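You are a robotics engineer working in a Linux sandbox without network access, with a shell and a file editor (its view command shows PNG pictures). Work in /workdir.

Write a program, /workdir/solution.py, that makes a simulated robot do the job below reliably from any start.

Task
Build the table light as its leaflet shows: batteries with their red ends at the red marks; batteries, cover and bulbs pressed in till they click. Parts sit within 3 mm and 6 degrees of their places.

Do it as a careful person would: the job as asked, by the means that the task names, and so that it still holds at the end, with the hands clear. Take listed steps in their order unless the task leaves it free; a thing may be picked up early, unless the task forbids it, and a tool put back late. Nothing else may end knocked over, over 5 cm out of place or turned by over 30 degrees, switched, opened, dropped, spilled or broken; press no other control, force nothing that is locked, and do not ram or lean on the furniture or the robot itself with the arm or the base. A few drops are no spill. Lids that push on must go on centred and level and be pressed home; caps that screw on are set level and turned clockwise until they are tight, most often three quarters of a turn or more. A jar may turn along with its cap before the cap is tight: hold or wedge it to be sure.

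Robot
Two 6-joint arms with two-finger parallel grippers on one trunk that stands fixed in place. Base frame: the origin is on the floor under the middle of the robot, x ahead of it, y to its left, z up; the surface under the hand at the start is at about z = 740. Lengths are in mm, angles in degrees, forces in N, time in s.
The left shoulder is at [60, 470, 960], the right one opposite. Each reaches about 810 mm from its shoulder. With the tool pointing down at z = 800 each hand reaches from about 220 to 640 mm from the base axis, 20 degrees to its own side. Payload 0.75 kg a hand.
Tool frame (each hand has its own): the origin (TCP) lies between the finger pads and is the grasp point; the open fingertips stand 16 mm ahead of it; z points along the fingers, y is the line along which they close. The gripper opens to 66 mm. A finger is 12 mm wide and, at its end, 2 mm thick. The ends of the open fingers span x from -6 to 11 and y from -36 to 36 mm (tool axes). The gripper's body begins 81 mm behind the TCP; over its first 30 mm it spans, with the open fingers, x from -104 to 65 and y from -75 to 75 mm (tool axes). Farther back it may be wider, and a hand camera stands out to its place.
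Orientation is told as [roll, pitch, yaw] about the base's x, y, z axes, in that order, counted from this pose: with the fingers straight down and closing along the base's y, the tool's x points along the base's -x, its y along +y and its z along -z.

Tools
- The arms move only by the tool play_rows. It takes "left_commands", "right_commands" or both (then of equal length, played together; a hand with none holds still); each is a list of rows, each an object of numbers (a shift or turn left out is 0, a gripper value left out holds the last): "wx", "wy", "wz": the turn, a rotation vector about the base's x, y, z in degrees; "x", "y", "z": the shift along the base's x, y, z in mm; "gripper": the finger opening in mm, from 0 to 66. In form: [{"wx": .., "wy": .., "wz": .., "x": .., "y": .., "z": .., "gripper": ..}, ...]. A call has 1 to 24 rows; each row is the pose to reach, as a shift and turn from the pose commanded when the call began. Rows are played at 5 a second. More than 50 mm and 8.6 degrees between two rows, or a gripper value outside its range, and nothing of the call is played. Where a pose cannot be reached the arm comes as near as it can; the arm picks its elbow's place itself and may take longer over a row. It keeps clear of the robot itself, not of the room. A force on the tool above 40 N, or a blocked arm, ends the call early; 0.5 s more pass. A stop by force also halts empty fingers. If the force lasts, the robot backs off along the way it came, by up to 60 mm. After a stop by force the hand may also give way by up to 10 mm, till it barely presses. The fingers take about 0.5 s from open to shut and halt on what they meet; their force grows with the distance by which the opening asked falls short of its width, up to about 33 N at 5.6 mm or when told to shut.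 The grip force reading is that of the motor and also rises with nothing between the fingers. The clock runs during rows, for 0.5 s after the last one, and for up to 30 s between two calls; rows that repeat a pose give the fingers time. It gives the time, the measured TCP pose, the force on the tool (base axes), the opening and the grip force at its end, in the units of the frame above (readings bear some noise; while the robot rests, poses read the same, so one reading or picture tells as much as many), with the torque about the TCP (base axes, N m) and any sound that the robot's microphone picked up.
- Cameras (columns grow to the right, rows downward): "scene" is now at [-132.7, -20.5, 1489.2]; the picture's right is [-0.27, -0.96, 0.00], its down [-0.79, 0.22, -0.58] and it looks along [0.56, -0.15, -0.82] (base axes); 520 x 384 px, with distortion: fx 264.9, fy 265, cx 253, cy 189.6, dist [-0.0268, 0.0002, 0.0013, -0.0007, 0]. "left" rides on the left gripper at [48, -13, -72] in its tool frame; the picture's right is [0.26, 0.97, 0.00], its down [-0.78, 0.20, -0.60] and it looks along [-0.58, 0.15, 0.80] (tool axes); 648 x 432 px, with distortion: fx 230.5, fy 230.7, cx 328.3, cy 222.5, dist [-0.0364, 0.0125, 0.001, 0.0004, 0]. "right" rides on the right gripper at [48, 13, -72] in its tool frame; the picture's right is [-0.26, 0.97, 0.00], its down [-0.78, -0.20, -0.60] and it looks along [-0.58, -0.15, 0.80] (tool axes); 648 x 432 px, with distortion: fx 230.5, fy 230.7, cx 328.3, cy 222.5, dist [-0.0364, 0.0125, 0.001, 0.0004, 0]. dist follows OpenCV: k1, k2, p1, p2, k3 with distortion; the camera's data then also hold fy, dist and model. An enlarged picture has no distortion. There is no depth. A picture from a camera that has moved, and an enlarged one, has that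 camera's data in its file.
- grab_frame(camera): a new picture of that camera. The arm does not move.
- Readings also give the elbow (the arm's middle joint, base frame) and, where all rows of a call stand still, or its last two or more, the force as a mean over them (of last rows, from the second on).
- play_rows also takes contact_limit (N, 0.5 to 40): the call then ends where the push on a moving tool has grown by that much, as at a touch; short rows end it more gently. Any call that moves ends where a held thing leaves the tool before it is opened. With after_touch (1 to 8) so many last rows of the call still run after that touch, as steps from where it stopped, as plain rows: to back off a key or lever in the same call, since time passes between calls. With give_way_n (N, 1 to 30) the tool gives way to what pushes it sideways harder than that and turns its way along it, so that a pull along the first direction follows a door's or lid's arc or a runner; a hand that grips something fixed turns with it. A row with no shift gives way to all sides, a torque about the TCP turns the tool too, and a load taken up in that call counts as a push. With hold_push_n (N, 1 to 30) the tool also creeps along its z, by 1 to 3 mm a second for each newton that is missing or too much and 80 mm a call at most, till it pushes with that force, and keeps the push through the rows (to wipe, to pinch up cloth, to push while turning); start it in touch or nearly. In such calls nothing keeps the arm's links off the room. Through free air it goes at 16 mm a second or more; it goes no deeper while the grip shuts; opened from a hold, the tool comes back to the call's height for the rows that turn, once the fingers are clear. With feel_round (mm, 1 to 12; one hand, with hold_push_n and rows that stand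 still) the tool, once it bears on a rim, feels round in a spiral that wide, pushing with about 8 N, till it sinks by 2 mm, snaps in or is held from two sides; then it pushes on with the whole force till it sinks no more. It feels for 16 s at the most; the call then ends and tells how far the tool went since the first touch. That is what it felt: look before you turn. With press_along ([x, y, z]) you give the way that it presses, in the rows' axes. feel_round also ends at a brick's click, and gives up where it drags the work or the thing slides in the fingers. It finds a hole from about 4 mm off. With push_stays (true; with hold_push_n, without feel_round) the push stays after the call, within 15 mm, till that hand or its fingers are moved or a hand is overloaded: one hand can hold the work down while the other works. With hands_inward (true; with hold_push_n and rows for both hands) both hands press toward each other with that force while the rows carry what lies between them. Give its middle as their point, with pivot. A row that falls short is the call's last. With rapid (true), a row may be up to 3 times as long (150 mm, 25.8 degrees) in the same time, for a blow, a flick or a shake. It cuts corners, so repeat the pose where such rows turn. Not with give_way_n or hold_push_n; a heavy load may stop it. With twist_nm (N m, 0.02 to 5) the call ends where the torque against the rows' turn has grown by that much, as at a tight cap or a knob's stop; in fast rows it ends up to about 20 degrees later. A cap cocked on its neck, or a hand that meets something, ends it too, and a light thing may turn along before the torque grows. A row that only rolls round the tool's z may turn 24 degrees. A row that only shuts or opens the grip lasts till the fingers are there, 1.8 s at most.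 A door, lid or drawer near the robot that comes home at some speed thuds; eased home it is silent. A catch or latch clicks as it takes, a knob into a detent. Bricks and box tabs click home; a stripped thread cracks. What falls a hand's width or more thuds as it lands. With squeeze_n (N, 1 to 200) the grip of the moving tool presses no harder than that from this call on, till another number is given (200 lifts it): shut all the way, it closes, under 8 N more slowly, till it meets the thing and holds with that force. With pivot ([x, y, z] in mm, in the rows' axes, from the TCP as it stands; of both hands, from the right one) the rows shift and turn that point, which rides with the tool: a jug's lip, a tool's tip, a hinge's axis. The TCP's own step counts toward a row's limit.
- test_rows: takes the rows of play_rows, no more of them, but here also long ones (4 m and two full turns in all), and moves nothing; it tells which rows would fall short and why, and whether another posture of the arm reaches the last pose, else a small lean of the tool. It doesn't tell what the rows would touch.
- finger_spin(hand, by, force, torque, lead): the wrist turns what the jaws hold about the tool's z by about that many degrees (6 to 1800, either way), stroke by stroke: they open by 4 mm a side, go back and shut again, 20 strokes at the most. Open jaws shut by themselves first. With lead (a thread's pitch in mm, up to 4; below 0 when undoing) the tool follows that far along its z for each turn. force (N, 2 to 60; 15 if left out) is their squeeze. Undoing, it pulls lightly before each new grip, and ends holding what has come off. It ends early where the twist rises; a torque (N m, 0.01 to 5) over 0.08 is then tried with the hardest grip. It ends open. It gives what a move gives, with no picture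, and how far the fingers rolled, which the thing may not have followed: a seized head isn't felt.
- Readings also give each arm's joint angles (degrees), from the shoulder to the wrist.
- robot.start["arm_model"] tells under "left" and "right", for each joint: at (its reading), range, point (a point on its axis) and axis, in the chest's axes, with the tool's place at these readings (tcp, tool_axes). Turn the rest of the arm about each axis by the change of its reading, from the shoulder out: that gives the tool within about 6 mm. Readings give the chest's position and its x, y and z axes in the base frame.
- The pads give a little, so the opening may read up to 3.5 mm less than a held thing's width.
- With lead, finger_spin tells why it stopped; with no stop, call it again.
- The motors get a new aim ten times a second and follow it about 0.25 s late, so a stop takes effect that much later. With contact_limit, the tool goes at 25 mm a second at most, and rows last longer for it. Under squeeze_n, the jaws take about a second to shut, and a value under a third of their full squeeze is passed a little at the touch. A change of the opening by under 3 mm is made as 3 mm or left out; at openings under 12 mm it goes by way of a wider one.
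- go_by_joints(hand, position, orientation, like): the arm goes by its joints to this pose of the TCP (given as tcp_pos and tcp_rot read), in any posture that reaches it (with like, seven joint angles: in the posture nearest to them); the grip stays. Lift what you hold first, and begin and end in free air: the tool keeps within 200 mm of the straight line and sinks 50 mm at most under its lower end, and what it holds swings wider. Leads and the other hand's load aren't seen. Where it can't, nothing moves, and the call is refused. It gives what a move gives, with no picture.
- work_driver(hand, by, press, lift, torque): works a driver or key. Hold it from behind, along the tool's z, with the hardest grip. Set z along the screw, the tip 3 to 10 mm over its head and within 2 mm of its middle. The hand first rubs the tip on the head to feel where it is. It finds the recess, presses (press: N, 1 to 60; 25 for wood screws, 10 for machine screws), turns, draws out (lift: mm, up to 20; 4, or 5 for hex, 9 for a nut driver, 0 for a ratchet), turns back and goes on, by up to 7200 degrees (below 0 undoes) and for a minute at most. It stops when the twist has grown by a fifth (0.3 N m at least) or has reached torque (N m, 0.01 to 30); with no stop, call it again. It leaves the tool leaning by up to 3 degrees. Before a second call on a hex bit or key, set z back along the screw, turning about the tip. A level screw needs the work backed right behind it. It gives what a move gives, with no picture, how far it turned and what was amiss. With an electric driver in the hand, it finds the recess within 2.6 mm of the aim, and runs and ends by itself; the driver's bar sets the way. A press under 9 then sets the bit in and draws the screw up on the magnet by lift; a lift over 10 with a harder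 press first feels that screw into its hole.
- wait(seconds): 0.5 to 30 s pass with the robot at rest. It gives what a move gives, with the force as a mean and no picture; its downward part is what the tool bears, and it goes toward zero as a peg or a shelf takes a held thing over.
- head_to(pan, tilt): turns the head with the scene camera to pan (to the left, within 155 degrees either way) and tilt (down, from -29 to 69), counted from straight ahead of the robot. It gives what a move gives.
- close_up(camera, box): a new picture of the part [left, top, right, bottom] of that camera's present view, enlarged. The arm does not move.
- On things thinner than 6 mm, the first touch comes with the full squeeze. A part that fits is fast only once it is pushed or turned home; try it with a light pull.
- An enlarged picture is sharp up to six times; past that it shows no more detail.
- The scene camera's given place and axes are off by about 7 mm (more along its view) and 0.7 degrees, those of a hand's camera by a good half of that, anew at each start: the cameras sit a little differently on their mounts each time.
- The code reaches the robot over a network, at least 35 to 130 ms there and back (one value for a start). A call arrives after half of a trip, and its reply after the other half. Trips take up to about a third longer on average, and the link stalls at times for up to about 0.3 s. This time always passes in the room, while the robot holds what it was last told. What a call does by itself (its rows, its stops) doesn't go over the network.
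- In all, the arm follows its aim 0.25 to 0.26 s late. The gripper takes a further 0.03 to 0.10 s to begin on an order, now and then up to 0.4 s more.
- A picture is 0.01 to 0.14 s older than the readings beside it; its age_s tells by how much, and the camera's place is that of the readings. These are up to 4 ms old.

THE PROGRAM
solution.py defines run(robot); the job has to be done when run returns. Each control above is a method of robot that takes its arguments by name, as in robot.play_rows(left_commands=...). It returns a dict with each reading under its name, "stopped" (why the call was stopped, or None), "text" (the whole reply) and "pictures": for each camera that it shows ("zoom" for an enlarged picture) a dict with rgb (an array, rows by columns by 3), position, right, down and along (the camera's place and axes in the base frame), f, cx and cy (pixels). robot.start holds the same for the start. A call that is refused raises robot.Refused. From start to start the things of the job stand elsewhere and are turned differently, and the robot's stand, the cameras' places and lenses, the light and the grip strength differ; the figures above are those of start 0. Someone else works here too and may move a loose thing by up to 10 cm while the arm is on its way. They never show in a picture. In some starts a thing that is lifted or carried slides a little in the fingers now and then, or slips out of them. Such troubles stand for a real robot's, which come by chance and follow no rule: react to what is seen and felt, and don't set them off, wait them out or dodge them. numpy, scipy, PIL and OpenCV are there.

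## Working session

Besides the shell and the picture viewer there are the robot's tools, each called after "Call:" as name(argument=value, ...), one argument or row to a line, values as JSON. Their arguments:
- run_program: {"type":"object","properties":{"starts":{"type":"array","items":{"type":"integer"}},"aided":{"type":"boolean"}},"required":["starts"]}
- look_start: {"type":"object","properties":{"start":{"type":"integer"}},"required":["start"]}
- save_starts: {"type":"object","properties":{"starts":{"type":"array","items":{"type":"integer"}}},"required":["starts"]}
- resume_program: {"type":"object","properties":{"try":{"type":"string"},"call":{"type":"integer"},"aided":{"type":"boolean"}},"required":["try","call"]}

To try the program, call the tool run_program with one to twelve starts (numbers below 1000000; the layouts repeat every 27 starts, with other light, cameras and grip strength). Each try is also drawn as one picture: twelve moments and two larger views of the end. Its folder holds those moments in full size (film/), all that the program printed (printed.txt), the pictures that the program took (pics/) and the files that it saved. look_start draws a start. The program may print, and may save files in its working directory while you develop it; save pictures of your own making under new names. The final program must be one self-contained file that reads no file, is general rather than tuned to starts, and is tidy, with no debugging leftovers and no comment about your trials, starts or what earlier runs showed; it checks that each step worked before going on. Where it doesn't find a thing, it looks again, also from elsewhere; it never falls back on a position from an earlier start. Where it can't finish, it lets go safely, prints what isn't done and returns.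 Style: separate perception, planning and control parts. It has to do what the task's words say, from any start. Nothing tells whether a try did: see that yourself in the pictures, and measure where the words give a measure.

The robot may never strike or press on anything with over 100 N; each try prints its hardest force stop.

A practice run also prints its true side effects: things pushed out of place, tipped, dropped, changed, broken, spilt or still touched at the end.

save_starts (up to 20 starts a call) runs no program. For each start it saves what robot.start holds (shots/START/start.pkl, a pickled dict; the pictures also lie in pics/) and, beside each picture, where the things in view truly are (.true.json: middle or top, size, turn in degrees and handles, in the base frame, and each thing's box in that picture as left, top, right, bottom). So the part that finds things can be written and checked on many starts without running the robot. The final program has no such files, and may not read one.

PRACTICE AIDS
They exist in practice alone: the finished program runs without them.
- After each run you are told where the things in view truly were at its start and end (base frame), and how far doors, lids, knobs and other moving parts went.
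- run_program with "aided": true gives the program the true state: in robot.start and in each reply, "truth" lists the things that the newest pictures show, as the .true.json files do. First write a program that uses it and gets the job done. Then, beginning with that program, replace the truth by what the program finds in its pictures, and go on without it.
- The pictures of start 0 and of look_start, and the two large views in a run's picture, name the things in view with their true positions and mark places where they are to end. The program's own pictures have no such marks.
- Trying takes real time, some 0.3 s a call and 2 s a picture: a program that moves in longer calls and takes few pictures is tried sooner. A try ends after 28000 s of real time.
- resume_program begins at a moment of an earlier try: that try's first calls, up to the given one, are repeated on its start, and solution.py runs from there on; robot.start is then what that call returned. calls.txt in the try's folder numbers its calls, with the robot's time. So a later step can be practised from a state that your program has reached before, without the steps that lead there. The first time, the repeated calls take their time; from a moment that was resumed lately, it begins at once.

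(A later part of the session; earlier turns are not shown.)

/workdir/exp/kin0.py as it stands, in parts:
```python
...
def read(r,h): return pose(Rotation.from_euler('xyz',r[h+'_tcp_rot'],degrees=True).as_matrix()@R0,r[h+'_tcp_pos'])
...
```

View /workdir/v/a.png

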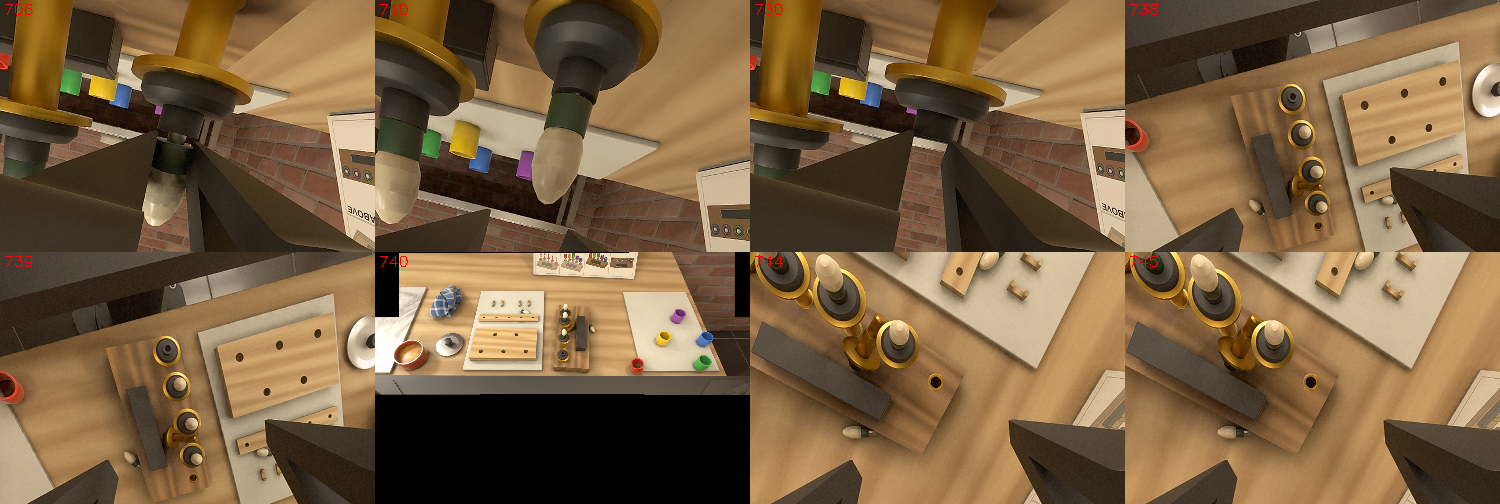

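```bash
cd /workdir; cat > tools/tops.py <<'E'
import glob,re,sys
for f in sorted(sum((glob.glob(f'/workdir/runs/{b}_start*/log.txt') for b in sys.argv[1:]),[])):
    L=open(f).read().split('\n'); part=None
    for i,l in enumerate(L):
        m=re.search(r'MOVE part=(\w+)',l)
        if m: part=m.group(1)
        if ' seated ' in l: se=re.search(r'off=\[(.*?)\]',l).group(1).split()[:3]
        if ' press N' in l: pn=re.search(r'N=([\d.]+)',l).group(1)
        if ' topfrom ' in l:
            z=re.search(r'z=\[(.*?)\]',l).group(1); d=re.search(r'd=\[(.*?)\]',l).group(1); out=[]
            for k in L[i+1:i+14]:
                if ' top N' in k: out.append(re.search(r'N=(\d+)',k).group(1)+':'+re.search(r'off=\[(.*?)\]',k).group(1))
                if 'heard' in k: out.append(k.split('what=')[1].upper())
                if 'MOVE' in k: break
            print(f.split('/')[-2].replace('_start','_'),l.split()[0],part[:4],'N',pn[:4],'h',se[2],'z',z,'|',' | '.join(out))
E
python3 tools/tops.py 032 033; grep -n "def press_pose" -A32 src/k_plan.py
```

```text
032_28 465 bulb N 21.7 h 1.4 z -0.3 -0.9 -0.4 | 8:-0.8 -0.1 -3.2 | 20:-0.3 -0.3 -4.1 | 29:-0.8 -0.3 -4.8
032_28 520 bulb N 21.9 h 3.1 z -0.3 -0.9 -0.3 | 8:-0.3 -0.1 -3.1 | 20:-0.2 -0.8 -3.3 | 29:-0.6 -0.7 -4.3
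032_28 597 bulb N 21.8 h 1.7 z -0.0 -0.0 -1.0 | 8:-0.6 -0.0 -1.8 | 20:-0.3 -0.1 -2.3 | 29:-0.1 0.3 -2.7
032_28 644 bulb N 21.6 h 1.5 z -0.0 -0.0 -1.0 | 8:-1.2 -1.0 -2.8 | 20:0.4 0.7 -5.1 | 29:0.8 1.5 -5.7
032_28 733 bulb N 21.9 h 3.6 z -0.0 -0.0 -1.0 | 8:-0.2 -0.9 -1.6 | 20:0.2 -0.6 -2.2 | 29:-0.0 -0.2 -2.5
032_28 860 bulb N 21.9 h 2.0 z 0.9 -0.1 -0.4 | 8:0.3 1.1 -4.3 | 20:0.4 0.4 -4.6 | 29:0.2 -0.1 -5.3
032_28 915 bulb N 21.7 h 1.1 z 0.0 0.0 -1.0 | 8:1.4 0.9 -2.5 | 20:1.4 0.6 -4.8 | 29:1.6 0.8 -5.6
032_28 962 bulb N 21.7 h 1.5 z 0.0 -0.1 -1.0 | 8:-0.5 -0.7 -2.1 | 20:-0.1 -0.2 -4.9 | 29:-0.2 -0.5 -5.1
032_28 1014 bulb N 21.6 h 0.7 z -0.0 0.0 -1.0 | 8:-1.0 -0.8 -1.5 | 20:-1.0 -0.8 -2.0 | 29:-0.2 0.2 -2.3
032_32 415 bulb N 20.9 h 0.5 z -0.2 -0.9 -0.3 | 8:-0.5 -0.9 -1.2 | 20:0.9 -1.6 -1.9 | 29:-0.1 -1.4 -4.7
032_32 468 bulb N 20.7 h 2.6 z 0.1 -0.2 -1.0 | 8:-0.3 1.3 -2.8 | 20:-0.8 -1.0 -3.0 | 29:-1.0 -0.8 -3.0
032_32 514 bulb N 20.0 h 1.0 z 0.6 -0.3 -0.7 | 8:-2.7 3.9 -7.3 | 20:-0.3 2.3 -9.7
032_32 700 bulb N 20.1 h 1.5 z -0.1 -0.9 -0.4 | 8:-1.7 0.6 -1.7 | SNAP | 20:-1.4 0.8 -2.8
032_35 451 bulb N 21.5 h 0.8 z 0.9 0.2 -0.3 | 8:0.2 0.3 -1.3 | 20:0.1 0.2 -1.5 | 29:0.5 -0.2 -1.5
032_35 495 bulb N 21.8 h 1.2 z 0.9 -0.0 -0.4 | 8:-0.3 0.4 -3.4 | 20:-0.3 0.1 -4.6 | 29:0.1 -0.1 -5.1
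032_36 213 cove N 19.7 h 8.1 z 0.0 0.0 -1.0 | 8:-2.2 -2.8 -11.0
032_36 899 bulb N 20.0 h 1.2 z 0.5 -0.0 -0.9 | 8:-0.1 -0.6 -2.3 | 20:-4.7 -4.3 -4.2
032_36 943 bulb N 20.0 h 4.3 z 0.4 -0.0 -0.9 | 8:2.5 -2.4 -2.2 | SNAP | 20:0.5 -3.4 -2.8
032_50 160 batt N 22.0 h 0.2 z 0.1 -0.3 -0.9 | 8:-0.4 1.7 -1.2 | SNAP | 20:0.3 2.4 -3.4
032_50 839 bulb N 21.5 h 4.8 z 0.9 0.2 -0.3 | 8:0.5 0.7 -2.8 | SNAP | 20:0.4 1.7 -4.9
032_58 460 bulb N 17.4 h 2.0 z 0.7 -0.5 -0.4 | 8:-0.2 0.0 -2.8 | 20:-0.4 -0.3 -4.3 | SNAP | 29:0.1 -0.1 -5.6
032_58 508 bulb N 17.2 h 0.6 z -0.5 -0.8 -0.3 | 8:-1.2 1.0 -2.6 | 20:-1.9 0.7 -4.3 | 29:-2.1 0.5 -4.9
032_58 598 bulb N 17.4 h -0.3 z -0.7 -0.6 -0.4 | 8:-0.6 1.0 -1.5 | 20:-2.9 0.2 -4.7 | 29:-2.9 -0.5 -5.6
032_58 718 bulb N 17.1 h 2.4 z 0.0 -0.0 -1.0 | 8:-0.6 -2.5 -4.2 | 20:-3.8 -8.9 -23.8
032_58 943 bulb N 11.9 h 1.9 z 0.1 -0.1 -1.0 | 8:-3.1 -2.4 -6.9 | 20:-6.8 -7.5 -29.5
033_33 174 cove N 16.0 h 2.5 z 0.1 0.0 -1.0 | 8:1.4 3.3 -1.0 | SNAP | 20:1.7 3.5 -2.3
033_33 532 bulb N 16.0 h 3.2 z 0.8 -0.6 -0.3 | 8:-0.7 1.6 -3.1 | SNAP | 20:-0.4 2.0 -5.3
033_33 584 bulb N 15.7 h 1.2 z -0.5 -0.8 -0.3 | 8:-0.3 -0.1 -3.5 | 20:-0.5 -0.3 -4.9 | 29:-0.7 -0.3 -5.4
033_33 702 bulb N 16.1 h 2.1 z -0.4 -0.8 -0.3 | 8:-0.8 0.3 -1.7 | 20:-0.5 -0.1 -2.1 | 29:-0.2 -0.3 -2.1
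033_33 859 bulb N 15.4 h 3.3 z -0.0 -1.0 -0.3 | 8:0.5 -0.2 -2.4 | SNAP | 20:-0.6 -2.0 -4.4
033_37 711 bulb N 9.04 h 3.6 z -0.1 -0.9 -0.3 | 8:-0.4 -0.8 -2.0 | 20:2.0 1.0 -3.2 | 29:4.5 2.9 -3.8 | THUD
033_38 655 bulb N 18.5 h 1.6 z 0.9 0.1 -0.4 | 8:-0.9 0.5 -3.4 | 20:-0.5 0.7 -5.1 | 29:-0.3 0.9 -6.1
033_38 770 bulb N 18.4 h 1.6 z 0.9 0.1 -0.3 | 8:-0.2 0.4 -0.8 | 20:-1.4 -1.5 -1.7 | 29:-1.5 -1.5 -1.9
033_38 818 bulb N 18.4 h 1.0 z -0.4 -0.8 -0.3 | 8:-0.7 0.6 -3.1 | 20:-1.6 0.6 -5.2 | 29:-1.5 0.5 -6.0
033_39 654 bulb N 22.0 h 3.0 z -0.1 -0.9 -0.3 | 8:-1.2 0.3 -2.4 | SNAP | 20:-0.5 0.4 -4.0
033_52 165 batt N 20.2 h 4.8 z 0.1 -0.3 -0.9 | 8:0.1 1.6 -3.2 | SNAP | 20:0.4 1.5 -5.8
033_52 625 bulb N 20.3 h 2.3 z 0.9 -0.4 -0.3 | 8:-0.6 0.2 -3.1 | SNAP | 20:-0.4 -1.0 -5.9
033_55 104 batt N 14.9 h 1.6 z 0.0 -0.0 -1.0 | SNAP | 8:0.1 -1.5 -1.5
033_55 195 cove N 21.6 h 3.0 z 0.0 -0.0 -1.0 | 8:-1.5 -1.0 -1.6 | 20:-1.6 -0.5 -2.1 | 29:-1.4 -0.3 -2.2
033_55 596 bulb N 21.9 h 1.1 z -0.4 -0.8 -0.4 | 8:-0.6 1.1 -2.8 | 20:-0.5 0.9 -4.2 | 29:-0.6 0.9 -4.6
033_55 695 bulb N 21.9 h 1.4 z -0.2 0.9 -0.3 | 8:-1.4 -1.3 -1.9 | 20:-1.2 -1.1 -2.5 | SNAP | 29:-1.4 -1.4 -3.8
033_63 127 batt N 20.4 h 5.8 z 0.0 -0.0 -1.0 | 8:-0.1 1.0 -2.0 | SNAP | 20:0.1 1.1 -6.9
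033_63 588 bulb N 20.6 h 0.3 z -0.4 -0.9 -0.4 | 8:-0.7 0.3 -3.4 | 20:-0.2 -0.3 -5.0 | 29:-0.2 -0.1 -5.7
033_69 151 batt N 21.4 h 7.0 z 0.8 -0.3 -0.5 | SNAP | 8:-0.6 -0.0 -4.0
033_69 217 cove N 21.9 h 3.2 z 0.0 -0.0 -1.0 | 8:-0.7 0.0 1.0 | 20:-0.5 -0.2 1.1 | 29:-0.5 -0.3 1.2
033_69 620 bulb N 21.6 h 1.5 z 0.9 -0.1 -0.3 | 8:-0.1 -0.5 -3.2 | 20:1.5 -0.6 -4.9 | 29:1.8 -0.7 -5.6
033_69 675 bulb N 21.7 h 1.6 z -0.0 0.0 -1.0 | 8:-0.1 -1.3 -1.9 | 20:-0.4 -0.8 -2.0 | 29:-0.1 -0.3 -2.2
033_69 821 bulb N 21.6 h 1.3 z -0.1 -0.9 -0.3 | 8:-1.1 -0.2 -2.1 | 20:-0.6 -0.4 -2.6 | 29:-0.8 -0.4 -2.7
033_74 189 cove N 16.5 h 1.0 z 0.3 0.1 -0.9 | 8:0.4 -0.1 1.1 | SNAP | 20:0.3 0.1 0.0
033_74 629 bulb N 16.3 h 1.5 z 0.9 -0.1 -0.3 | 8:-0.4 1.0 -2.2 | SNAP | 20:-1.0 0.5 -3.2
033_74 698 bulb N 16.4 h 1.7 z 0.9 0.3 -0.4 | 8:-1.5 -0.2 -2.3 | 20:-1.7 0.3 -4.1 | SNAP | 29:-1.8 -0.1 -5.7
033_74 799 bulb N 16.1 h 1.4 z 0.1 -0.9 -0.3 | 8:-0.2 -0.4 -3.2 | 20:0.2 -0.9 -4.8 | SNAP | 29:0.2 -0.9 -6.2
033_77 122 batt N 17.7 h 1.2 z 0.1 -0.3 -0.9 | 8:-0.5 2.4 -3.7 | SNAP | 20:-0.0 3.1 -5.3
033_77 519 bulb N 17.6 h 1.8 z -0.0 -0.9 -0.3 | 8:-1.4 1.2 -4.4 | SNAP | 20:-1.2 0.4 -6.6
033_77 927 bulb N 17.8 h 3.9 z 0.9 -0.1 -0.3 | 8:1.1 2.7 -1.7 | SNAP | 20:1.1 2.7 -2.7
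033_85 237 cove N 18.0 h 3.2 z -0.0 -0.0 -1.0 | 8:-0.5 -0.5 -0.4 | 20:-0.2 -0.7 -0.2 | 29:-0.1 -0.8 -0.1
033_85 607 bulb N 17.7 h 0.8 z -0.5 -0.8 -0.4 | 8:-0.8 -1.0 -4.0 | 20:-1.6 -1.9 -5.2 | 29:-1.8 -2.2 -5.5
033_85 715 bulb N 17.8 h 1.0 z -0.6 -0.7 -0.4 | 8:-1.3 0.6 -3.6 | 20:-2.5 0.4 -5.4 | 29:-2.5 0.2 -5.8
033_85 872 bulb N 17.5 h 0.7 z -0.6 -0.7 -0.4 | 8:-0.5 0.1 -2.3 | 20:-0.2 -0.5 -2.2 | 29:-0.6 -0.3 -2.2
033_85 923 bulb N 17.9 h 2.1 z -0.4 -0.8 -0.4 | 8:0.1 0.2 -3.3 | SNAP | 20:0.4 0.1 -5.6
221:    def press_pose(self, arm, part, opening):
222-        """A pose of the tool, tilted a little from its present one, in which a face of the fingers'
223-        ends lies as flat as may be on the part's top; and the middle of that face."""
224-        tilts = np.arange(-16, 17, 4)
225-        turns = arm.tool[:3, :3] @ about(1, tilts)
226-        flatness = -turns[:, 2] @ PRESSING_FACES[:, 1].T
227-        points = PRESSING_FACES[flatness.argmax(axis=1), 0]
228-        tools = pose(turns, part.top - (turns @ points[..., None])[..., 0])
229-        tools[:, 2, 3] += part.top[2] - apply(tools, FINGER_END.corners)[..., 2].min(axis=1)
230-        costs = pose_costs(arm, shifted(tools, -3 * UP), opening, self.bench.obstacles(but=part), 12.0, 2.0)
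231-        best = np.minimum(costs + 45 * (1 - flatness.max(axis=1)), 99 + np.abs(tilts)).argmin()
232-        return tools[best], points[best]
233-
234-    def seat_for(self, arm, part, grip):
235-        """The spot of the next seat to try a held part in, or None if this grip reaches none.
236-        The seat that is hardest for other grips is taken first."""
237-        spots = [self.spot_of(seat) for seat in self.bench.seats_for(part)]
238-        spots = [spot for spot in spots if self.puts(arm, part, spot, [grip], 1.0).costs[0] < 1.5 * RELAY_COST]
239-        return max(spots, key=lambda spot: np.minimum(self.puts(arm, part, spot).costs, 4).sum(), default=None)
240-
241-    def rest_for(self, arm, part, grip, but):
242-        """The nearest other spot where a held part can wait, or None."""
243-        rests = [rest for rest in self.resting_spots(part) if np.linalg.norm(rest.T - but.T) > 30]
244-        holds = spins(part.shape, 30) @ grip.T
245-        rests.sort(key=lambda rest: pose_costs(arm, rest.T @ holds, 0.0).min() - (rest.guide is not None)
246-                   + np.linalg.norm(rest.T[:3, 3] - part.centre) / 300)
247-        return next((rest for rest in rests[:25] if self.put_pose(arm, part, rest, grip) is not None), None)
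248-
249-    def _move(self, part, picks, onward, spot):
250-        """The cheapest move, from each arm's picks and what each grip in each arm costs further on."""
251-        grips = grips_for(part)
252-        costs = np.array([pick.costs for pick in picks]) + onward + [grip.cost for grip in grips]
253-        a, g = np.unravel_index(costs.argmin(), costs.shape)
```

```bash
cd /workdir; for s in 55:178:225 69:200:250 85:220:268; do IFS=: read a b c <<< $s; echo == $a; awk -v b=$b -v c=$c '$1>=b && $1<=c' runs/033_start$a/log.txt | grep -E "lined|enter|press|seated|top|retaken|heard|TROUBLE|MOVE|guide|held" | cut -c1-130; done
```

```text
== 55
178 c165 245s held share=0.89 n=114 d=[0.0 -0.1 0.3 0.4 0.2 0.0] w=28.10
179 c165 245s guide share=0.79 n=109 d=[0.5 -0.0 1.0 -0.0 -0.0 -0.0]
183 c167 248s lined miss=[0.2 -0.3 14.3 0.2 -0.3 -0.9] f=[-0.6 -0.6 0.6] q=[56.1 51 57.8 1.6 69.5 -111.5]
185 c169 250s enter N=3.00 miss=[-3.0 -1.1 3.7 -0.3 -0.0 -0.6] f=[-3.6 -4.7 1.9] click=0
186 c170 251s press N=6.56 miss=[-2.7 -0.6 3.1 -0.3 0.0 -0.7] f=[-2.6 -4.1 13.4] click=0 w=28.10
187 c171 253s press N=14.76 miss=[-2.6 -0.0 1.3 -0.1 -0.1 -0.7] f=[-4.3 -5.5 19.5] click=0 w=28.10
188 c172 254s press N=21.65 miss=[-2.6 -0.1 1.0 -0.2 -0.1 -0.7] f=[-4.0 -6.7 24.9] click=0 w=28.10
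190 c174 255s held share=0.98 n=112 d=[-0.0 -0.0 -0.4 0.8 1.3 -0.1] w=28.10
191 c174 255s guide share=0.88 n=103 d=[-0.2 -0.6 0.6 0.1 0.1 -0.2]
192 c174 255s seated off=[-2.1 0.5 3.0 -0.0 -1.5 -0.4] home=False f=[-3.1 -5.4 0.1] slid=0.00 lowest=1.29
195 c177 258s topfrom d=[-0.1 -0.2 -0.1] point=[3.5 0.0 16.0] turn=[0.0 0.0 0.0] z=[0.0 -0.0 -1.0]
200 c182 264s top N=8.00 off=[-1.5 -1.0 -1.6] f=[-0.1 0.7 7.8] click=0 w=12.00
201 c183 265s top N=20.00 off=[-1.6 -0.5 -2.1] f=[-2.0 -1.8 22.3] click=0 w=11.70
202 c184 267s top N=29.00 off=[-1.4 -0.3 -2.2] f=[0.4 0.2 33.5] click=0 w=11.40
212 c195 278s held share=0.96 n=112 d=[-0.0 -0.0 0.3 0.6 -0.1 0.0] w=28.10
213 c195 278s guide share=0.85 n=98 d=[-0.3 -0.5 0.6 0.1 0.1 0.1]
214 c195 278s retaken off=[-2.0 0.5 2.6 1.2 -1.4 -0.0] pressed=True
215 c196 280s TROUBLE why=cover: no click here, so it is tried elsewhere
218 c198 282s held share=0.76 n=112 d=[-0.0 -0.0 -0.2 -0.1 -0.3 -0.0] w=28.10
219 c198 282s guide share=0.84 n=111 d=[0.7 -0.0 0.7 -0.0 0.0 -0.0]
221 c200 283s held share=0.82 n=112 d=[0.0 0.0 0.1 -0.0 0.1 0.0] w=28.10
222 c200 283s guide share=0.86 n=103 d=[-0.3 0.3 0.7 -0.0 -0.0 -0.1]
== 69
205 c197 265s lined miss=[0.2 -0.3 13.8 0.4 0.1 -0.5] f=[-5.1 -6.9 0.3] q=[56.6 52.2 57.5 -17.2 63.2 62.1]
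207 c199 267s enter N=3.00 miss=[-0.9 -0.1 4.5 0.9 -0.0 -0.5] f=[0.9 1.4 2.0] click=0
208 c200 269s press N=6.66 miss=[-0.5 0.0 2.6 0.7 -0.2 -0.3] f=[-2.3 -2.8 13.0] click=0 w=28.10
209 c201 270s press N=14.98 miss=[-0.2 -0.0 2.6 0.8 -0.2 -0.4] f=[0.0 -0.6 22.4] click=0 w=28.10
210 c202 271s press N=21.98 miss=[-0.2 -0.1 2.7 0.7 -0.2 -0.4] f=[-3.2 -6.4 27.9] click=0 w=28.10
212 c204 273s held share=0.93 n=121 d=[-0.1 -0.1 -0.1 0.3 -0.5 -0.0] w=28.10
213 c204 273s guide share=0.87 n=123 d=[-0.4 0.3 0.5 -0.3 0.2 0.1]
214 c204 273s seated off=[0.4 0.2 3.2 0.4 -0.8 -0.6] home=False f=[-4.2 -7.2 0.2] slid=0.00 lowest=2.59
217 c207 276s topfrom d=[0.5 -0.6 -1.1] point=[3.5 0.0 16.0] turn=[-0.7 16.0 -0.2] z=[0.0 -0.0 -1.0]
224 c214 284s top N=8.00 off=[-0.7 0.0 1.0] f=[4.6 5.3 10.0] click=0 w=12.10
225 c215 286s top N=20.00 off=[-0.5 -0.2 1.1] f=[-0.4 -1.5 17.9] click=0 w=12.10
226 c216 287s top N=29.00 off=[-0.5 -0.3 1.2] f=[-3.2 -5.7 27.7] click=0 w=12.10
238 c229 302s held share=0.93 n=118 d=[-0.0 -0.2 -0.8 -0.4 0.3 -0.3] w=28.10
239 c229 302s guide share=0.91 n=116 d=[0.2 -0.0 0.5 -0.2 0.2 -0.1]
240 c229 302s retaken off=[0.6 -0.1 2.8 0.7 -0.7 -0.5] pressed=True
241 c230 304s TROUBLE why=cover: no click here, so it is tried elsewhere
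244 c232 306s held share=0.88 n=117 d=[-0.0 0.4 -0.9 -1.9 -0.5 0.6] w=28.10
245 c232 306s guide share=0.82 n=140 d=[0.3 0.2 0.8 -0.2 0.1 -0.1]
247 c234 307s held share=0.96 n=118 d=[0.1 -0.2 0.6 0.7 0.6 -0.1] w=28.10
248 c234 307s guide share=0.81 n=130 d=[-0.1 0.3 0.9 -0.1 0.2 0.2]
== 85
220 c221 298s guide share=0.79 n=96 d=[-0.1 0.6 0.6 -0.0 -0.0 0.2]
225 c224 301s lined miss=[-0.2 0.1 15.2 -0.4 0.9 -0.1] f=[-5.7 -7.9 1.0] q=[54 51.2 57.1 1.2 77.2 -31.9]
227 c226 304s enter N=3.00 miss=[0.7 1.9 6.0 -0.2 0.8 -0.0] f=[-2.0 -2.8 1.3] click=0
228 c227 305s press N=5.46 miss=[-0.2 1.7 2.6 -0.4 0.9 0.1] f=[-2.2 -3.0 11.4] click=0 w=28.10
229 c228 307s press N=12.29 miss=[0.2 1.9 2.5 -0.4 0.9 0.0] f=[-3.4 -6.5 18.6] click=0 w=28.10
230 c229 308s press N=18.02 miss=[0.2 1.9 2.3 -0.4 0.9 0.0] f=[-6.4 -8.4 23.3] click=0 w=28.20
232 c231 310s held share=0.83 n=104 d=[0.1 0.1 -0.3 -0.1 -0.7 0.1] w=28.20
233 c231 310s guide share=0.93 n=108 d=[0.0 -0.8 0.1 0.1 -0.0 -0.6]
234 c231 310s seated off=[0.1 3.2 3.2 0.2 1.0 0.5] home=False f=[2.6 3.6 2.4] slid=0.00 lowest=2.48
237 c234 313s topfrom d=[-0.3 0.6 -0.8] point=[3.5 0.0 16.0] turn=[0.0 0.0 0.0] z=[-0.0 -0.0 -1.0]
246 c243 324s top N=8.00 off=[-0.5 -0.5 -0.4] f=[2.0 3.0 9.7] click=0 w=12.00
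247 c244 325s top N=20.00 off=[-0.2 -0.7 -0.2] f=[-1.8 -4.3 21.4] click=0 w=12.00
248 c245 326s top N=29.00 off=[-0.1 -0.8 -0.1] f=[-4.8 -4.6 28.4] click=0 w=12.10
263 c261 345s held share=0.72 n=102 d=[0.1 0.0 0.5 0.8 0.8 -0.1] w=28.20
264 c261 345s guide share=0.93 n=107 d=[-0.8 0.2 0.2 0.1 -0.0 -0.0]
265 c261 345s retaken off=[0.1 3.2 1.8 -1.2 0.5 -0.2] pressed=True
266 c262 348s TROUBLE why=cover: no click here, so it is tried elsewhere
```

```bash
cd /workdir; cat > tools/sum.py <<'E'
import glob,re,sys,collections
for f in sorted(sum((glob.glob(f'/workdir/runs/{b}_start*/log.txt') for b in sys.argv[1:]),[])):
    T=open(f).read(); L=T.strip().split('\n')
    tr=collections.Counter(re.sub(r'stopped in row.*?\): ','',m)[:48] for m in re.findall(r'TROUBLE why=(.*)',T) if 'bulb: no click' not in m)
    print(f.split('/')[-2].replace('_start','_'),L[-1].split()[2],'snap',T.count('snap'),'pop',T.count('what=pop'),'thud',T.count('thud'),'moves',T.count(' MOVE '),'drags',T.count('dragged'),'noclick',T.count('bulb: no click'),dict(tr))
E
python3 tools/sum.py 033; cat src/n_scout.py
```

```text
033_33 1298s snap 8 pop 0 thud 0 moves 20 drags 0 noclick 5 {'bulb: not found where it was': 1}
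033_37 1677s snap 6 pop 0 thud 1 moves 15 drags 1 noclick 2 {'stem: not found where it was': 4, 'the left arm stopped: the held thing left the to': 1, 'the grip missed': 1, 'UPSET no way is found to bring a stem to its pla': 3}
033_38 1341s snap 8 pop 0 thud 0 moves 19 drags 1 noclick 7 {}
033_39 998s snap 8 pop 0 thud 0 moves 18 drags 1 noclick 2 {}
033_46 1164s snap 8 pop 0 thud 0 moves 18 drags 1 noclick 3 {}
033_52 1205s snap 8 pop 0 thud 0 moves 20 drags 0 noclick 3 {}
033_55 1246s snap 8 pop 0 thud 0 moves 21 drags 0 noclick 4 {'cover: no click here, so it is tried elsewhere': 1}
033_63 1296s snap 8 pop 0 thud 0 moves 20 drags 0 noclick 4 {'bulb: it does not go in': 1, 'red shade: not found where it was': 1}
033_69 1340s snap 8 pop 0 thud 0 moves 20 drags 1 noclick 3 {'battery: out of reach where it is': 1, 'cover: no click here, so it is tried elsewhere': 1, 'the left arm stopped: the held thing left the to': 1}
033_74 1172s snap 8 pop 0 thud 0 moves 19 drags 0 noclick 6 {'bulb: not found where it was': 1}
033_77 1294s snap 8 pop 0 thud 0 moves 19 drags 1 noclick 4 {'bulb: it does not go in': 1}
033_85 1551s snap 8 pop 0 thud 2 moves 22 drags 1 noclick 4 {'battery: not found where it was': 1, 'cover: no click here, so it is tried elsewhere': 1, 'the left arm stopped: the held thing left the to': 1}


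# ======================================================================================
# Control, part 2: looking round the bench
# ======================================================================================

ROOF = block("roof", (150, 760), (-700, 700), (700, 882))
# Where a hand looks at its side of the bench: (x from the middle of the mat, distance, lean).
SIDE_STOPS = [(0, 330, 20), (110, 290, 30), (-130, 290, 30), (0, 300, 35)]
BASE_STOPS = [(260, 45), (230, 55)]
HEAD_POSES = [(0, 52), (-7, 47), (7, 57)]


class Crew:
    """Both arms and the cameras. One arm works at a time, while the other is parked."""

    def __init__(self, robot):
        self.calibration = Calibration()
        self.eyes = Eyes(robot, self.calibration)
        self.arms = [Arm(robot, hand, self.calibration) for hand in SIDE]

    def travel(self, arm, goal, things, opening=None):
        self.park(things, but=arm)
        way, room = route(arm, goal, things, max(arm.width, opening or 0), arm.load)
        note('travel', goal=goal.round(), room=room, n=len(way)) if room < 3 else None  #D
        arm.follow(way, opening, speed=90 if arm.load is None else 44, rest=3)
        note('~travel', hand=arm.hand, q=arm.q, goal=goal, lag=arm.aim - arm.q, slack=arm.slack)  #D

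    def park(self, things, but=None):
        for arm in self.arms:
            goal, speed = (PARKED, 90) if arm.load is None else (READY, 44)
            if arm is not but and np.abs(arm.q - goal).max() > 10:
                arm.follow(route(arm, goal, things, arm.width, arm.load)[0], speed=speed)

    def back_off(self, arm):
        """After a stop, lifts the hand clear and makes sure of its aim again."""
        for _ in range(3):
            if arm.astray:
                with suppress(Trouble):
                    arm.follow([raised(arm, arm.q, np.clip(TABLE_Z + 190 - arm.tool[2, 3], 25, 110))], speed=20)
                    arm.reset_to(raised(arm, arm.q, 8))

    def retire(self, arm, bench):
        """Parks an arm; what it still holds is set down on its mat first."""
        self.back_off(arm)
        if arm.load is not None:
            mat = bench.tray if arm.hand == "left" else bench.mat
            load = apply(arm.tool, arm.load)
            above = shifted(arm.tool, apply(mat.T, (-90, -115, 60)) - (*load.mean(axis=0)[:2], load[:, 2].min()))
            self.travel(arm, arm.posture_for(above), bench.obstacles())
            arm.glide(shifted(above, -50 * UP), 8)
            arm.set_opening(FULL_OPENING)
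            arm.load = None
        self.park(bench.obstacles(), but=next(other for other in self.arms if other is not arm))


class Scout:
    """Finds out what is where."""

    def __init__(self, crew):
        self.crew, self.calibration, self.eyes = crew, crew.calibration, crew.eyes
        self.bench, self.marks, self.views = None, [], []

    def survey(self):
        """Maps the bench, calibrates the arms on it and reads the leaflet; gives the leaflet's steps."""
        for arm in self.crew.arms:
            arm.reset_to(PARKED)
        steps = None
        for pan, tilt in HEAD_POSES:
            self.eyes.aim_head(pan, tilt)
            if self.bench is None:
                self._map_bench()
            if self.bench is not None:
                steps = self._read_leaflet()
            if steps:
                break
        else:
            raise Trouble("the base, the mats or the leaflet cannot be made out")
        self.bench.seats = [seat for step in steps for seat in step]
        self._tour(self.crew.arms, calibrating=True)
        self.marks = []
        self._search()
        Search(self.bench, self.views[:1]).find_clutter()
        return steps

    def _map_bench(self):
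        view = self.eyes.overview()
        found = [find_base(view, BASE)]
        if found[0][0] is None:
            return
        y, aside = found[0][0].T[1, 3], np.arange(190, 350, 60)
        found += [find_mat(view, "tray", TRAY, y + aside), find_mat(view, "mat", MAT, y - aside)]
        wide = self.eyes.from_head([(x, y, z) for x, z in ((590, TABLE_Z), (900, 1020)) for y in (-420, 400)])
        leaflet, leaflet_fit = find_leaflet(wide)
        note('wide', wide, [leaflet] if leaflet else [])  #D
        if leaflet is None or any(thing is None for thing, _ in found):
            return
        for thing, fit in found:
            self.calibration.add_landmark(thing.name, thing.T)
            self.calibration.sight(view, thing.name, fit)
        self.calibration.solve()
        self.marks, self.views = [thing for thing, _ in found], [view]
        self.bench = Bench(*self.marks, leaflet)
        self.leaflet_seen = (wide, inv(wide.T) @ leaflet_fit.T)

    def _read_leaflet(self):
        wide, seen = self.leaflet_seen
        leaflet = self.bench.leaflet
        leaflet.T = self.calibration.camera(wide.source) @ seen
        view = self.eyes.from_head(apply(leaflet.T, [(0, y, z) for y in (-215, 215) for z in (-5, 300)]))
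        leaflet.T = track(leaflet, [view], (), spread(4, 4, 4, 0.5, 0.5, 1)).T
        self.leaflet_seen = (view, inv(view.T) @ leaflet.T)
        reading = read_leaflet(view, leaflet)
        note('leaflet', view, [leaflet], reading=reading)  #D
        return reading and building_steps(*reading)

    def _side_of(self, arm):
        """The mat on an arm's side, and spots all over the ground where parts of that side may be."""
        mat, ys = (self.bench.tray, (-240, 201)) if arm.hand == "left" else (self.bench.mat, (-160, 201))
        return mat, apply(mat.T, [(x, y, 10) for x in range(-200, 201, 40) for y in range(*ys, 40)])

    def _cover(self, views, spots):
        """How well the views show each spot; each steep view adds 1."""
        return sum((view.shows(spots) * np.clip((unit(view.eye - spots)[:, 2] - 0.6) / 0.3, 0, 1)
                    for view in views if view.source[0] != "scene"), np.zeros(len(spots)))

    def _tour(self, arms, calibrating=False):
        for arm in arms:
            mat = self._side_of(arm)[0]
            for k, (x, distance, lean) in enumerate(SIDE_STOPS):
                self.look_at(arm, apply(mat.T, (x, 0, 15)), distance, lean, mat, calibrating)
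                if calibrating and k == 0:
                    self._sight_fingers(arm, mat)
                if calibrating and k % 2 == 0:
                    self.look_at(arm, self.bench.base.centre, *BASE_STOPS[k // 2], self.bench.base, True)

    def _sight_fingers(self, arm, mat):
        """Finds where the hand's camera sits, by how its fingers show against the bright mat."""
        ends = [(x, y, z) for x in (-15, 18) for y in (-52, 52) for z in (-14, 20)]
        q = np.vstack([self._viewpoints(arm, apply(mat.T, (x, y, 0)), 235, 40)
                       for x in (-70, 0, 70) for y in (-60, 60)])
        eyes = (arm.tool_at(q) @ arm.mount)[:, None, :3, 3]
        rays = apply(arm.tool_at(q), JAWS.marks[::10, :3]) - eyes
        behind = eyes + rays * (eyes[..., 2:] - TABLE_Z) / np.maximum(-rays[..., 2:], 1)
        costs = outside_by(np.abs(apply(inv(mat.T), behind)[..., :2]) - (150, 105)).clip(0).mean(axis=1)
        views = []
        for _ in range(4):
            best = q[(costs + np.abs(q - arm.q).max(axis=1) / 40).argmin()]
            costs += 25 * np.exp(-np.abs(q - best).max(axis=1) / 30)
            self.crew.travel(arm, best, self.ceiling, FULL_OPENING)
            views.append(self.eyes.from_hand(arm, apply(arm.tool, ends)))
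            fit = find_fingers(views, arm.said_mount)
            note('fingers', views[-1], share=fit.share, n=fit.count, off=twist_between(np.eye(4), fit.T))  #D
            if fit.share > 0.98 - 0.04 * len(views) and len(views) > 1:
                break
        self.calibration.sight_fingers(arm.hand, arm.said_mount, fit)

    @property
    def ceiling(self):
        """What a hand keeps clear of while it looks round."""
        return [ROOF, TRUNK, Thing("leaflet", LEAFLET, self.bench.leaflet.T, berth=25.0)]

    def _viewpoints(self, arm, target, distance, lean):
        q = np.vstack([viewpoints(arm, target, distance * k, lean) for k in (1, 1.25)])
        return q[arm_gaps(arm, q, FULL_OPENING, self.ceiling).min(axis=1) > 0] if len(q) else q

    def look_at(self, arm, target, distance, lean, mark=None, calibrating=False):
        """Takes a view of the target from above; None if the arm finds no place for that."""
        bench, calibration = self.bench, self.calibration
        q = self._viewpoints(arm, target, distance, lean)
        if not len(q):
            return None
        spots = apply(mark.T, mark.corners) if mark is bench.base else self._side_of(arm)[1]
        spots = spots if mark else target + 50 * directions(20) * [1, 1, 0.3]
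        eyes = (arm.tool_at(q) @ arm.mount)[:, None, :3, 3]
        cover = in_sight(arm, q, spots, FULL_OPENING) * np.clip((unit(eyes - spots)[..., 2] - 0.6) / 0.3, 0, 1)
        score = (3 if mark is bench.base else 20) * (cover * 0.3 ** self._cover(self.views, spots)).mean(axis=1)
        score -= np.abs(q - arm.q).max(axis=1) / 100
        if calibrating:
            score += [calibration.gain((arm.hand, each, forward(arm.hand, each) @ arm.said_mount), target, mark.name)
                      for each in q]
        self.crew.travel(arm, q[score.argmax()], self.ceiling, FULL_OPENING)
        view = self.eyes.from_hand(arm, np.vstack([target, spots[in_sight(arm, arm.q[None], spots, FULL_OPENING)[0]]]), 0.55)
        sighted = [self._sight(view, thing) for thing in sorted(self.marks, key=lambda thing: thing is not mark)]
        note('tour', view, self.marks, hand=arm.hand, q=arm.q.round(), ok=sighted)  #D
        if any(sighted) or not calibrating:
            self.views.append(view)
        return view

    def _sight(self, view, mark):
        """Betters the calibration by a landmark, if the view shows enough of it."""
        calibration = self.calibration
        if len(visible_edges(view, mark.shape, mark.T)) < 50 or view.scale(mark.centre) < 0.7:
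            return False
        doubt = 2 * calibration.doubt(view.source, mark.centre, mark.name)
        fit = align(mark, [view], (), doubt + spread(3, 3, 3, 1, 1, 1), 2, track(mark, [view], (), doubt).T)
        if fit.share < 0.6 or fit.count < 50:
            return False
        calibration.sight(view, mark.name, fit)
        calibration.solve()
        for thing in self.marks:
            thing.T = calibration.landmark(thing.name)
        for each in (view, *self.views):
            each.T = calibration.camera(each.source)
        leaflet_view, seen = self.leaflet_seen
        self.bench.leaflet.T = calibration.camera(leaflet_view.source) @ seen
        return True

    def _search(self, rounds=3):
        """Finds the loose parts in the views, and looks again where some are missing or doubtful."""
        bench, checked = self.bench, []
        for more in range(rounds, -1, -1):
            bench.parts = [part for part in bench.parts if part not in bench.loose or part.credit > TRUSTED
                           or not self._cover(self.views, part.centre[None])[0]]
            search = Search(bench, self.views)
            if "cover" in bench.missing():
                search.find_cover()
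            for name in sorted(set(bench.missing()) & set(KINDS), key=lambda name: -KINDS[name].stencils[0].shape.radius):
                search.find(KINDS[name], bench.missing()[name])
            for part in bench.loose:
                bench.settle(part)
            doubtful = [part.centre for part in bench.loose if part.credit <= TRUSTED
                        and all(np.linalg.norm(part.centre - point) > 25 for point in checked)]
            note('search', missing=bench.missing(), doubtful=' '.join(f'{p.name[:6]}{p.centre[:2].round()}{p.credit:.2f}' for p in bench.loose if p.credit <= .55))  #D
            if not more or not (doubtful or bench.missing()):
                break
            for point in doubtful[:3]:
                checked.append(point)
                self._look_closer(point)
            for arm in self._arms_for(bench.missing()):
                spots = self._side_of(arm)[1]
                for _ in range(2):
                    nearby = np.linalg.norm(spots[:, None] - spots, axis=2) < 70
                    self._look_closer(spots[(nearby @ 0.2 ** self._cover(self.views, spots)).argmax()])

    def _arms_for(self, names):
        hands = {"right" if name == "cover" or "shade" in name else "left" for name in names}
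        return [arm for arm in self.crew.arms if arm.hand in hands]

    def _look_closer(self, point):
        """A view of the point from the nearer empty hand that can take one, or None."""
        arms = sorted(self.crew.arms, key=lambda arm: np.linalg.norm(SHOULDER[arm.hand] - point))
        return next(filter(None, (self.look_at(arm, point, 230, 45) for arm in arms if arm.load is None)), None)

    def finds(self, part):
        """Whether a closer look shows the part about where it is on the map."""
        view = self._look_closer(part.centre)
        return view is not None and gauge_loose(part, view, self.bench)

    def seek(self, lost):
        """Seeks a part that is not where it was: round there first, then all over the bench."""
        bench, known = self.bench, self.bench.loose
        self.views = [self._find_fixtures()]
        bench.forget(lost)
        self._check_seats(self.views[0])
        if lost.name in bench.missing():
            self._look_closer(np.r_[lost.centre[:2], TABLE_Z + 15])
            self._search(rounds=1)
        if lost.name in bench.missing() or any(part.credit <= TRUSTED for part in bench.loose if part not in known):
            self.take_stock()
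        for part in bench.loose:
            if part.shape is lost.shape and np.linalg.norm(part.centre - lost.centre) < 12:
                part.credit, part.refusals = FOUND_AGAIN, lost.refusals

    def take_stock(self):
        """Forgets the loose parts, and finds everything afresh."""
        bench = self.bench
        self.views = [self._find_fixtures()]
        bench.parts = bench.riders
        self._check_seats(self.views[0])
        self._tour(self._arms_for(bench.missing()))
        self._search()

    def look_over(self):
        """Finds the base and the mats again, and checks what is on the base."""
        self._check_seats(self._find_fixtures())

    def _find_fixtures(self):
        """Brings the base and the mats on the map to where an overview shows them; gives that."""
        bench = self.bench
        self.crew.park(bench.obstacles())
        for pan, tilt in HEAD_POSES:
            self.eyes.aim_head(pan, tilt)
            view = self.eyes.overview()
            fit = refind_base(view, Joined([bench.base, *bench.riders]), bench.base.T)
            note('base', view, [Thing('base', Joined([bench.base, *bench.riders]), fit.T)], share=fit.share, place=flat_place(fit.T)) if fit else None  #D
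            if fit:
                bench.move_base(on_table(view, fit.T))
                for mat in (bench.tray, bench.mat):
                    fit = refind_mat(view, mat)
                    note('mat', name=mat.name, share=fit and fit.share, d=fit and flat_place(on_table(view, fit.T)) - flat_place(mat.T)) if not fit or np.linalg.norm(twist_between(mat.T, on_table(view, fit.T))) > 1.5 else None  #D
                    if fit:
                        bench.move_mat(mat, on_table(view, fit.T))
                return view
        raise Trouble("the base cannot be found")

    def _check_seats(self, view):
        """Puts the map right where a lost part stands in a seat, or where one has left its seat."""
        bench = self.bench
        for seat in bench.seats:
            if not seat.part and seat.name in set(bench.missing()) & set(KINDS) and not (seat.on and not seat.on.part):
                part = Thing(seat.name, seat.shape, shifted(bench.base.T @ seat.T, 2 * seat.clicks * UP))
                fit = gauge_seated(part, view, bench)
                note('checkfree', name=seat.name, share=fit.share, n=fit.count) if fit.share > .4 else None  #D
                if fit.count > 45 and fit.share > 0.62 and likeness_of(part, view, bench) > 0.35:
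                    bench.parts.append(part)
                    if not seat.clicks:
                        bench.seat(part, seat)
        for seat in reversed(bench.seats):
            if seat.part and not seat.clicks:
                fit = gauge_seated(seat.part, view, bench)
                note('check', name=seat.name, share=fit.share, n=fit.count) if fit.share < .65 else None  #D
                if fit.count > 45 and fit.share < 0.4 and not self.finds(seat.part):
                    print(f"A {seat.name} has left its place.")
                    bench.forget(seat.part)
        bench.move_base(bench.base.T)
```

```bash
cd /workdir; cat src/i_gauge.py src/i_world.py
```

```text
# ======================================================================================
# Perception, part 6: measuring a known thing from close by
# ======================================================================================

GRIP_PLAY = spread(2.5, 0.5, 2.5, 3, 9, 2)  # how a part may sit between the pads, in the tool's axes


def likeness_of(part, view, bench):
    """How well a part's colours show in the view where it is believed to be; 1 is usual."""
    if part.name not in KINDS:
        return 1.0
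    kind = KINDS[part.name]
    stencil = next(stencil for stencil in kind.stencils if stencil.shape is part.shape)
    painting = Painting(view, *bench.swatches(), (bench.tray, bench.base, bench.leaflet))
    for other in bench.parts:
        if other is not part and view.depth(other.centre) < view.depth(part.centre):
            painting.blank(other)
    return stencil.likeness([painting], part.T[None, :3, 3], part.T[None, :3, 2])[0] / kind.usual


def gauge_loose(part, view, bench, lenient=False):
    """Sets a part's pose by a close view, and tells whether it is there."""
    others, before = bench.sight_blockers(but=part), part.T
    fit = track(part, [view], others, spread(4, 4, 2, 6, 6, 6))
    part.T = fit.T
    if part.name in KINDS:
        fit = refit(part, [view], others, spread(2, 2, 1.5, 5, 5, 5))
        part.T = fit.T
    likeness = likeness_of(part, view, bench)
    note('loose', view, [part], others, share=fit.share, n=fit.count, like=likeness)  #D
    shown = fit.share > 0.45 and likeness * fit.share > 0.3 or fit.count > 70 and fit.share > 0.6
    if fit.count > 15 and (shown or lenient and fit.share > 0.35):
        return True
    part.T = before
    return False


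def likelier_stem(stem, view, bench):
    """A stem of another length that fits the view clearly better than this lying one, or None."""
    def merit(rival):
        fit = align(rival, [view], bench.sight_blockers(but=stem), spread(1, 1, 1, 2, 2, 2), 1.5)
        return fit.count * (2 * fit.share - 1) + 15 * (rival.shape is stem.shape)

    best = max((Thing("stem", shape, stem.T @ pose(p=(stem.shape.length - length) * UP))
                for length, shape in STEMS.items()), key=merit)
    return None if best.shape is stem.shape else best


def gauge_held(part, view, tool, others, play=GRIP_PLAY):
    """The fit of a part that is believed to sit between the pads of the tool."""
    pads = apply(tool, (PAD_X, 0, 10))
    J = lever(pads, part.centre) @ block_diag(tool[:3, :3], tool[:3, :3])
    doubt, best = J @ play @ J.T, None
    for swing in (0, -14, 14, -30, 30):
        start = twist_pose(np.r_[0, 0, 0, swing * tool[:3, 1]], pads) @ part.T
        for reach in (3.0, 7.0):
            fit = align(part, [view], others, doubt, reach, start)
            best = fit if best is None or fit.share > best.share + 0.03 else best
            if best.share > 0.78:
                return best
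    return best


def gauge_guide(guide, view, others):
    """The fit of the thing that a part is to go on or into."""
    sway = 1.5 if guide.name == "stem" else 0.6
    doubt = spread(4, 4, 2.5, sway, sway, 2)
    fits = [align(guide, [view], others, 1.5 * doubt, 1.5, rough.T)
            for rough in (align(guide, [view], others, doubt, 4.0), track(guide, [view], others, doubt))]
    return max(fits, key=lambda fit: fit.share * min(fit.count, 40))


def gauge_ground(part, view, bench):
    """Shifts the mats and the base on the map to how a close view shows them beside a part."""
    for thing in (bench.tray, bench.mat, bench.base):
        if thing.distance(part.centre[None])[0] < 40:
            fit = align(thing, [view], bench.sight_blockers(but=thing), spread(2, 2, 0.5, 0.1, 0.1, 0.3), 3.5)
            shift = twist_between(thing.T, fit.T, part.centre)[:3] * [1, 1, 0]
            note('ground', name=thing.name, share=fit.share, n=fit.count, shift=shift) if np.linalg.norm(shift) > 2 else None  #D
            if fit.count > 7 and fit.share > 0.8:
                thing.T = shifted(thing.T, shift)
    bench.move_base(bench.base.T)


def gauge_seated(part, view, bench):
    """The fit of a part that may be in its seat, in a view in which the base has been found."""
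    return align(part, [view], bench.sight_blockers(but=part), spread(1.5, 1.5, 1.5, 1, 1, 1), 3.0)


def like(shape, T, near):
    """Of the poses in which a part looks as it does at T, the one closest to near."""
    if isinstance(shape, Turned):
        return pose(rot(turn_between(near[:3, 2], T[:3, 2])) @ near[:3, :3], T[:3, 3])
    return T if T[:3, 0] @ near[:3, 0] > 0 else T @ pose(about(2, 180.0))


# ======================================================================================
# The bench as it is known
# ======================================================================================

MOST_REFUSALS = 2  # after so many, a part is left in a seat though it does not click


class Seat:
    """A part's place on the base. Coming down, the part meets its guide at entry mm above it and
    may meet other things from clear mm on; it sits on the base, or on the part in another seat.
    Seats of a higher rank are tried first."""

    def __init__(self, name, shape, T, entry, clear=None, clicks=False, on=None, tolerance=0.45, rank=0):
        self.name, self.shape, self.T, self.clicks, self.on, self.rank = name, shape, T, clicks, on, rank
        self.entry, self.clear, self.tolerance = entry, clear or entry, tolerance
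        self.part, self.mute = None, False  # what is in it, and whether that failed to click


def building_steps(colours, lengths):
    """The leaflet's steps in their order, each a list of seats."""
    batteries = [Seat("battery", BATTERY, on_axis(bay - (BATTERY_WITH_NUB / 2, 0, 0), (1, 0, 0)), 9.0, clicks=True)
                 for bay in BAYS]
    cover = Seat("cover", COVER, pose(p=(0, HOLDER_Y, BOARD_TOP)), 12.0, clear=17.0, clicks=True)
    stems = [Seat("stem", STEMS[length], pose(p=hole - PEG * UP), PEG) for hole, length in zip(HOLES, lengths)]
    tops = [shifted(stem.T, stem.shape.length * UP) for stem in stems]
    bulbs = [Seat("bulb", BULB, shifted(top, -PIN * UP), PIN, clicks=True, on=stem, rank=stem.shape.length)
             for top, stem in zip(tops, stems)]
    shades = [Seat(colour + " shade", SHADES[colour], shifted(top, (1 - DISH_BELOW_TOP) * UP), 6.0,
                   clear=DISH_BELOW_TOP + BULB.length - PIN, on=stem, tolerance=0.9)
              for colour, top, stem in zip(colours, tops, stems)]
    return [batteries, [cover], stems, bulbs, shades]


class Bench:
    """What is known to be where."""

    def __init__(self, base, tray, mat, leaflet):
        self.base, self.tray, self.mat, self.leaflet = base, tray, mat, leaflet
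        self.parts, self.clutter, self.seats = [], [], []

    @property
    def loose(self):
        return [part for part in self.parts if not self.is_seated(part)]

    @property
    def riders(self):
        return [part for part in self.parts if self.is_seated(part)]

    def is_seated(self, part):
        return any(seat.part is part for seat in self.seats)

    def free_seats(self, part):
        return [seat for seat in self.seats if seat.part is None and seat.shape is part.shape]

    def seats_for(self, part):
        """The free seats in which the part is to be tried next."""
        turns = {seat: (part.refusals[seat.rank], -seat.rank) for seat in self.free_seats(part)}
        return [seat for seat in turns if turns[seat] == min(turns.values())]

    def has_choice(self, part, seat):
        """Whether a seat of another rank is free in which the part has not been tried."""
        return any(other.rank != seat.rank and not part.refusals[other.rank] for other in self.free_seats(part))

    def rule_out(self, part, seat):
        """Puts the seat, and all of its rank or a lower one, last for the part."""
        for other in self.free_seats(part):
            if other.rank <= seat.rank:
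                part.refusals[other.rank] = MOST_REFUSALS

    def move_base(self, T):
        self.base.T = flat_pose(*flat_place(T))
        for seat in self.seats:
            if seat.part:
                seat.part.T = self.base.T @ seat.T

    def move_mat(self, mat, T):
        """Moves a mat, and with it the parts that lie on it."""
        for part in self.loose:
            if mat.distance(np.r_[part.centre[:2], TABLE_Z + MAT_TOP / 2][None])[0] <= 0:
                part.T = T @ inv(mat.T) @ part.T
        mat.T = T

    def seat(self, part, seat, mute=False):
        seat.part, seat.mute, part.T = part, mute, self.base.T @ seat.T
        if seat.name == "cover":
            self.base.shape = COVERED_BASE
            self.parts = self.loose

    def forget(self, part):
        self.parts = [other for other in self.parts if other is not part]
        for seat in self.seats:
            if seat.part is part:
                seat.part = None

    def settle(self, part, eye=None):
        """Sets a part that is seen just over or under what it rests on onto that. Where it was seen
        from an eye, half of the gap is blamed on the range; gives the rest."""
        corners = apply(part.T, part.corners)
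        over = (corners[:, 2] - self.floor(corners)).min()
        over = over / 2 if abs(over) < 5 else 0.0
        sight = UP if eye is None else unit(eye - part.centre)
        part.T = shifted(part.T, -over * (UP + sight / max(sight[2], 0.6)))
        return over

    def missing(self):
        """How many parts of each kind are needed and not known."""
        names = [seat.name for seat in self.seats if seat.part is None]
        loose = [part.name for part in self.loose]
        return {name: names.count(name) - loose.count(name) for name in names
                if names.count(name) > loose.count(name)}

    def needs(self, shape):
        """Whether more seats wait for parts of the shape than such parts are known."""
        return (sum(seat.part is None and seat.shape is shape for seat in self.seats)
                > sum(part.shape is shape for part in self.loose))

    def holds(self, point):
        """Whether a part could have got to that point."""
        return self.mat.centre[1] - 260 < point[1] < self.tray.centre[1] + 320 and on_bench(point)

    def sight_blockers(self, but=None):
        return [thing for thing in (self.base, self.tray, *self.parts) if thing is not but]

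    def obstacles(self, but=None):
        return [TABLE, TRUNK, self.mat, self.leaflet, *self.clutter, *self.sight_blockers(but)]

    def floor(self, points):
        """The height of the table, or of the mat, rack or base on it, at each point."""
        height = np.zeros(points.shape[:-1])
        for thing in (self.mat, self.tray, self.base):
            local = apply(inv(thing.T), points)[..., :2]
            for xs, ys, zs in thing.shape.bounds:
                over = np.all((local > (xs[0], ys[0])) & (local < (xs[1], ys[1])), axis=-1)
                height = np.maximum(height, over * zs[1])
        return TABLE_Z + height

    def swatches(self):
        """Points all over the bench, and the colours that they have when they are bare."""
        lo, hi = self.mat.centre - 170, self.tray.centre + 170
        points = np.array([(x, y, 0.0) for x in np.arange(lo[0], hi[0], 12) for y in np.arange(lo[1], hi[1], 12)])
        points[:, 2] = self.floor(points)
        known = {0: PAINTS["wood"][0], MAT_TOP: PAINTS["mat"][0], BOARD_TOP: PAINTS["walnut"][0]}
        colours = np.array([known.get(z - TABLE_Z, (1.05, 0.87, 0.62)) for z in points[:, 2]])
        return points, colours
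```

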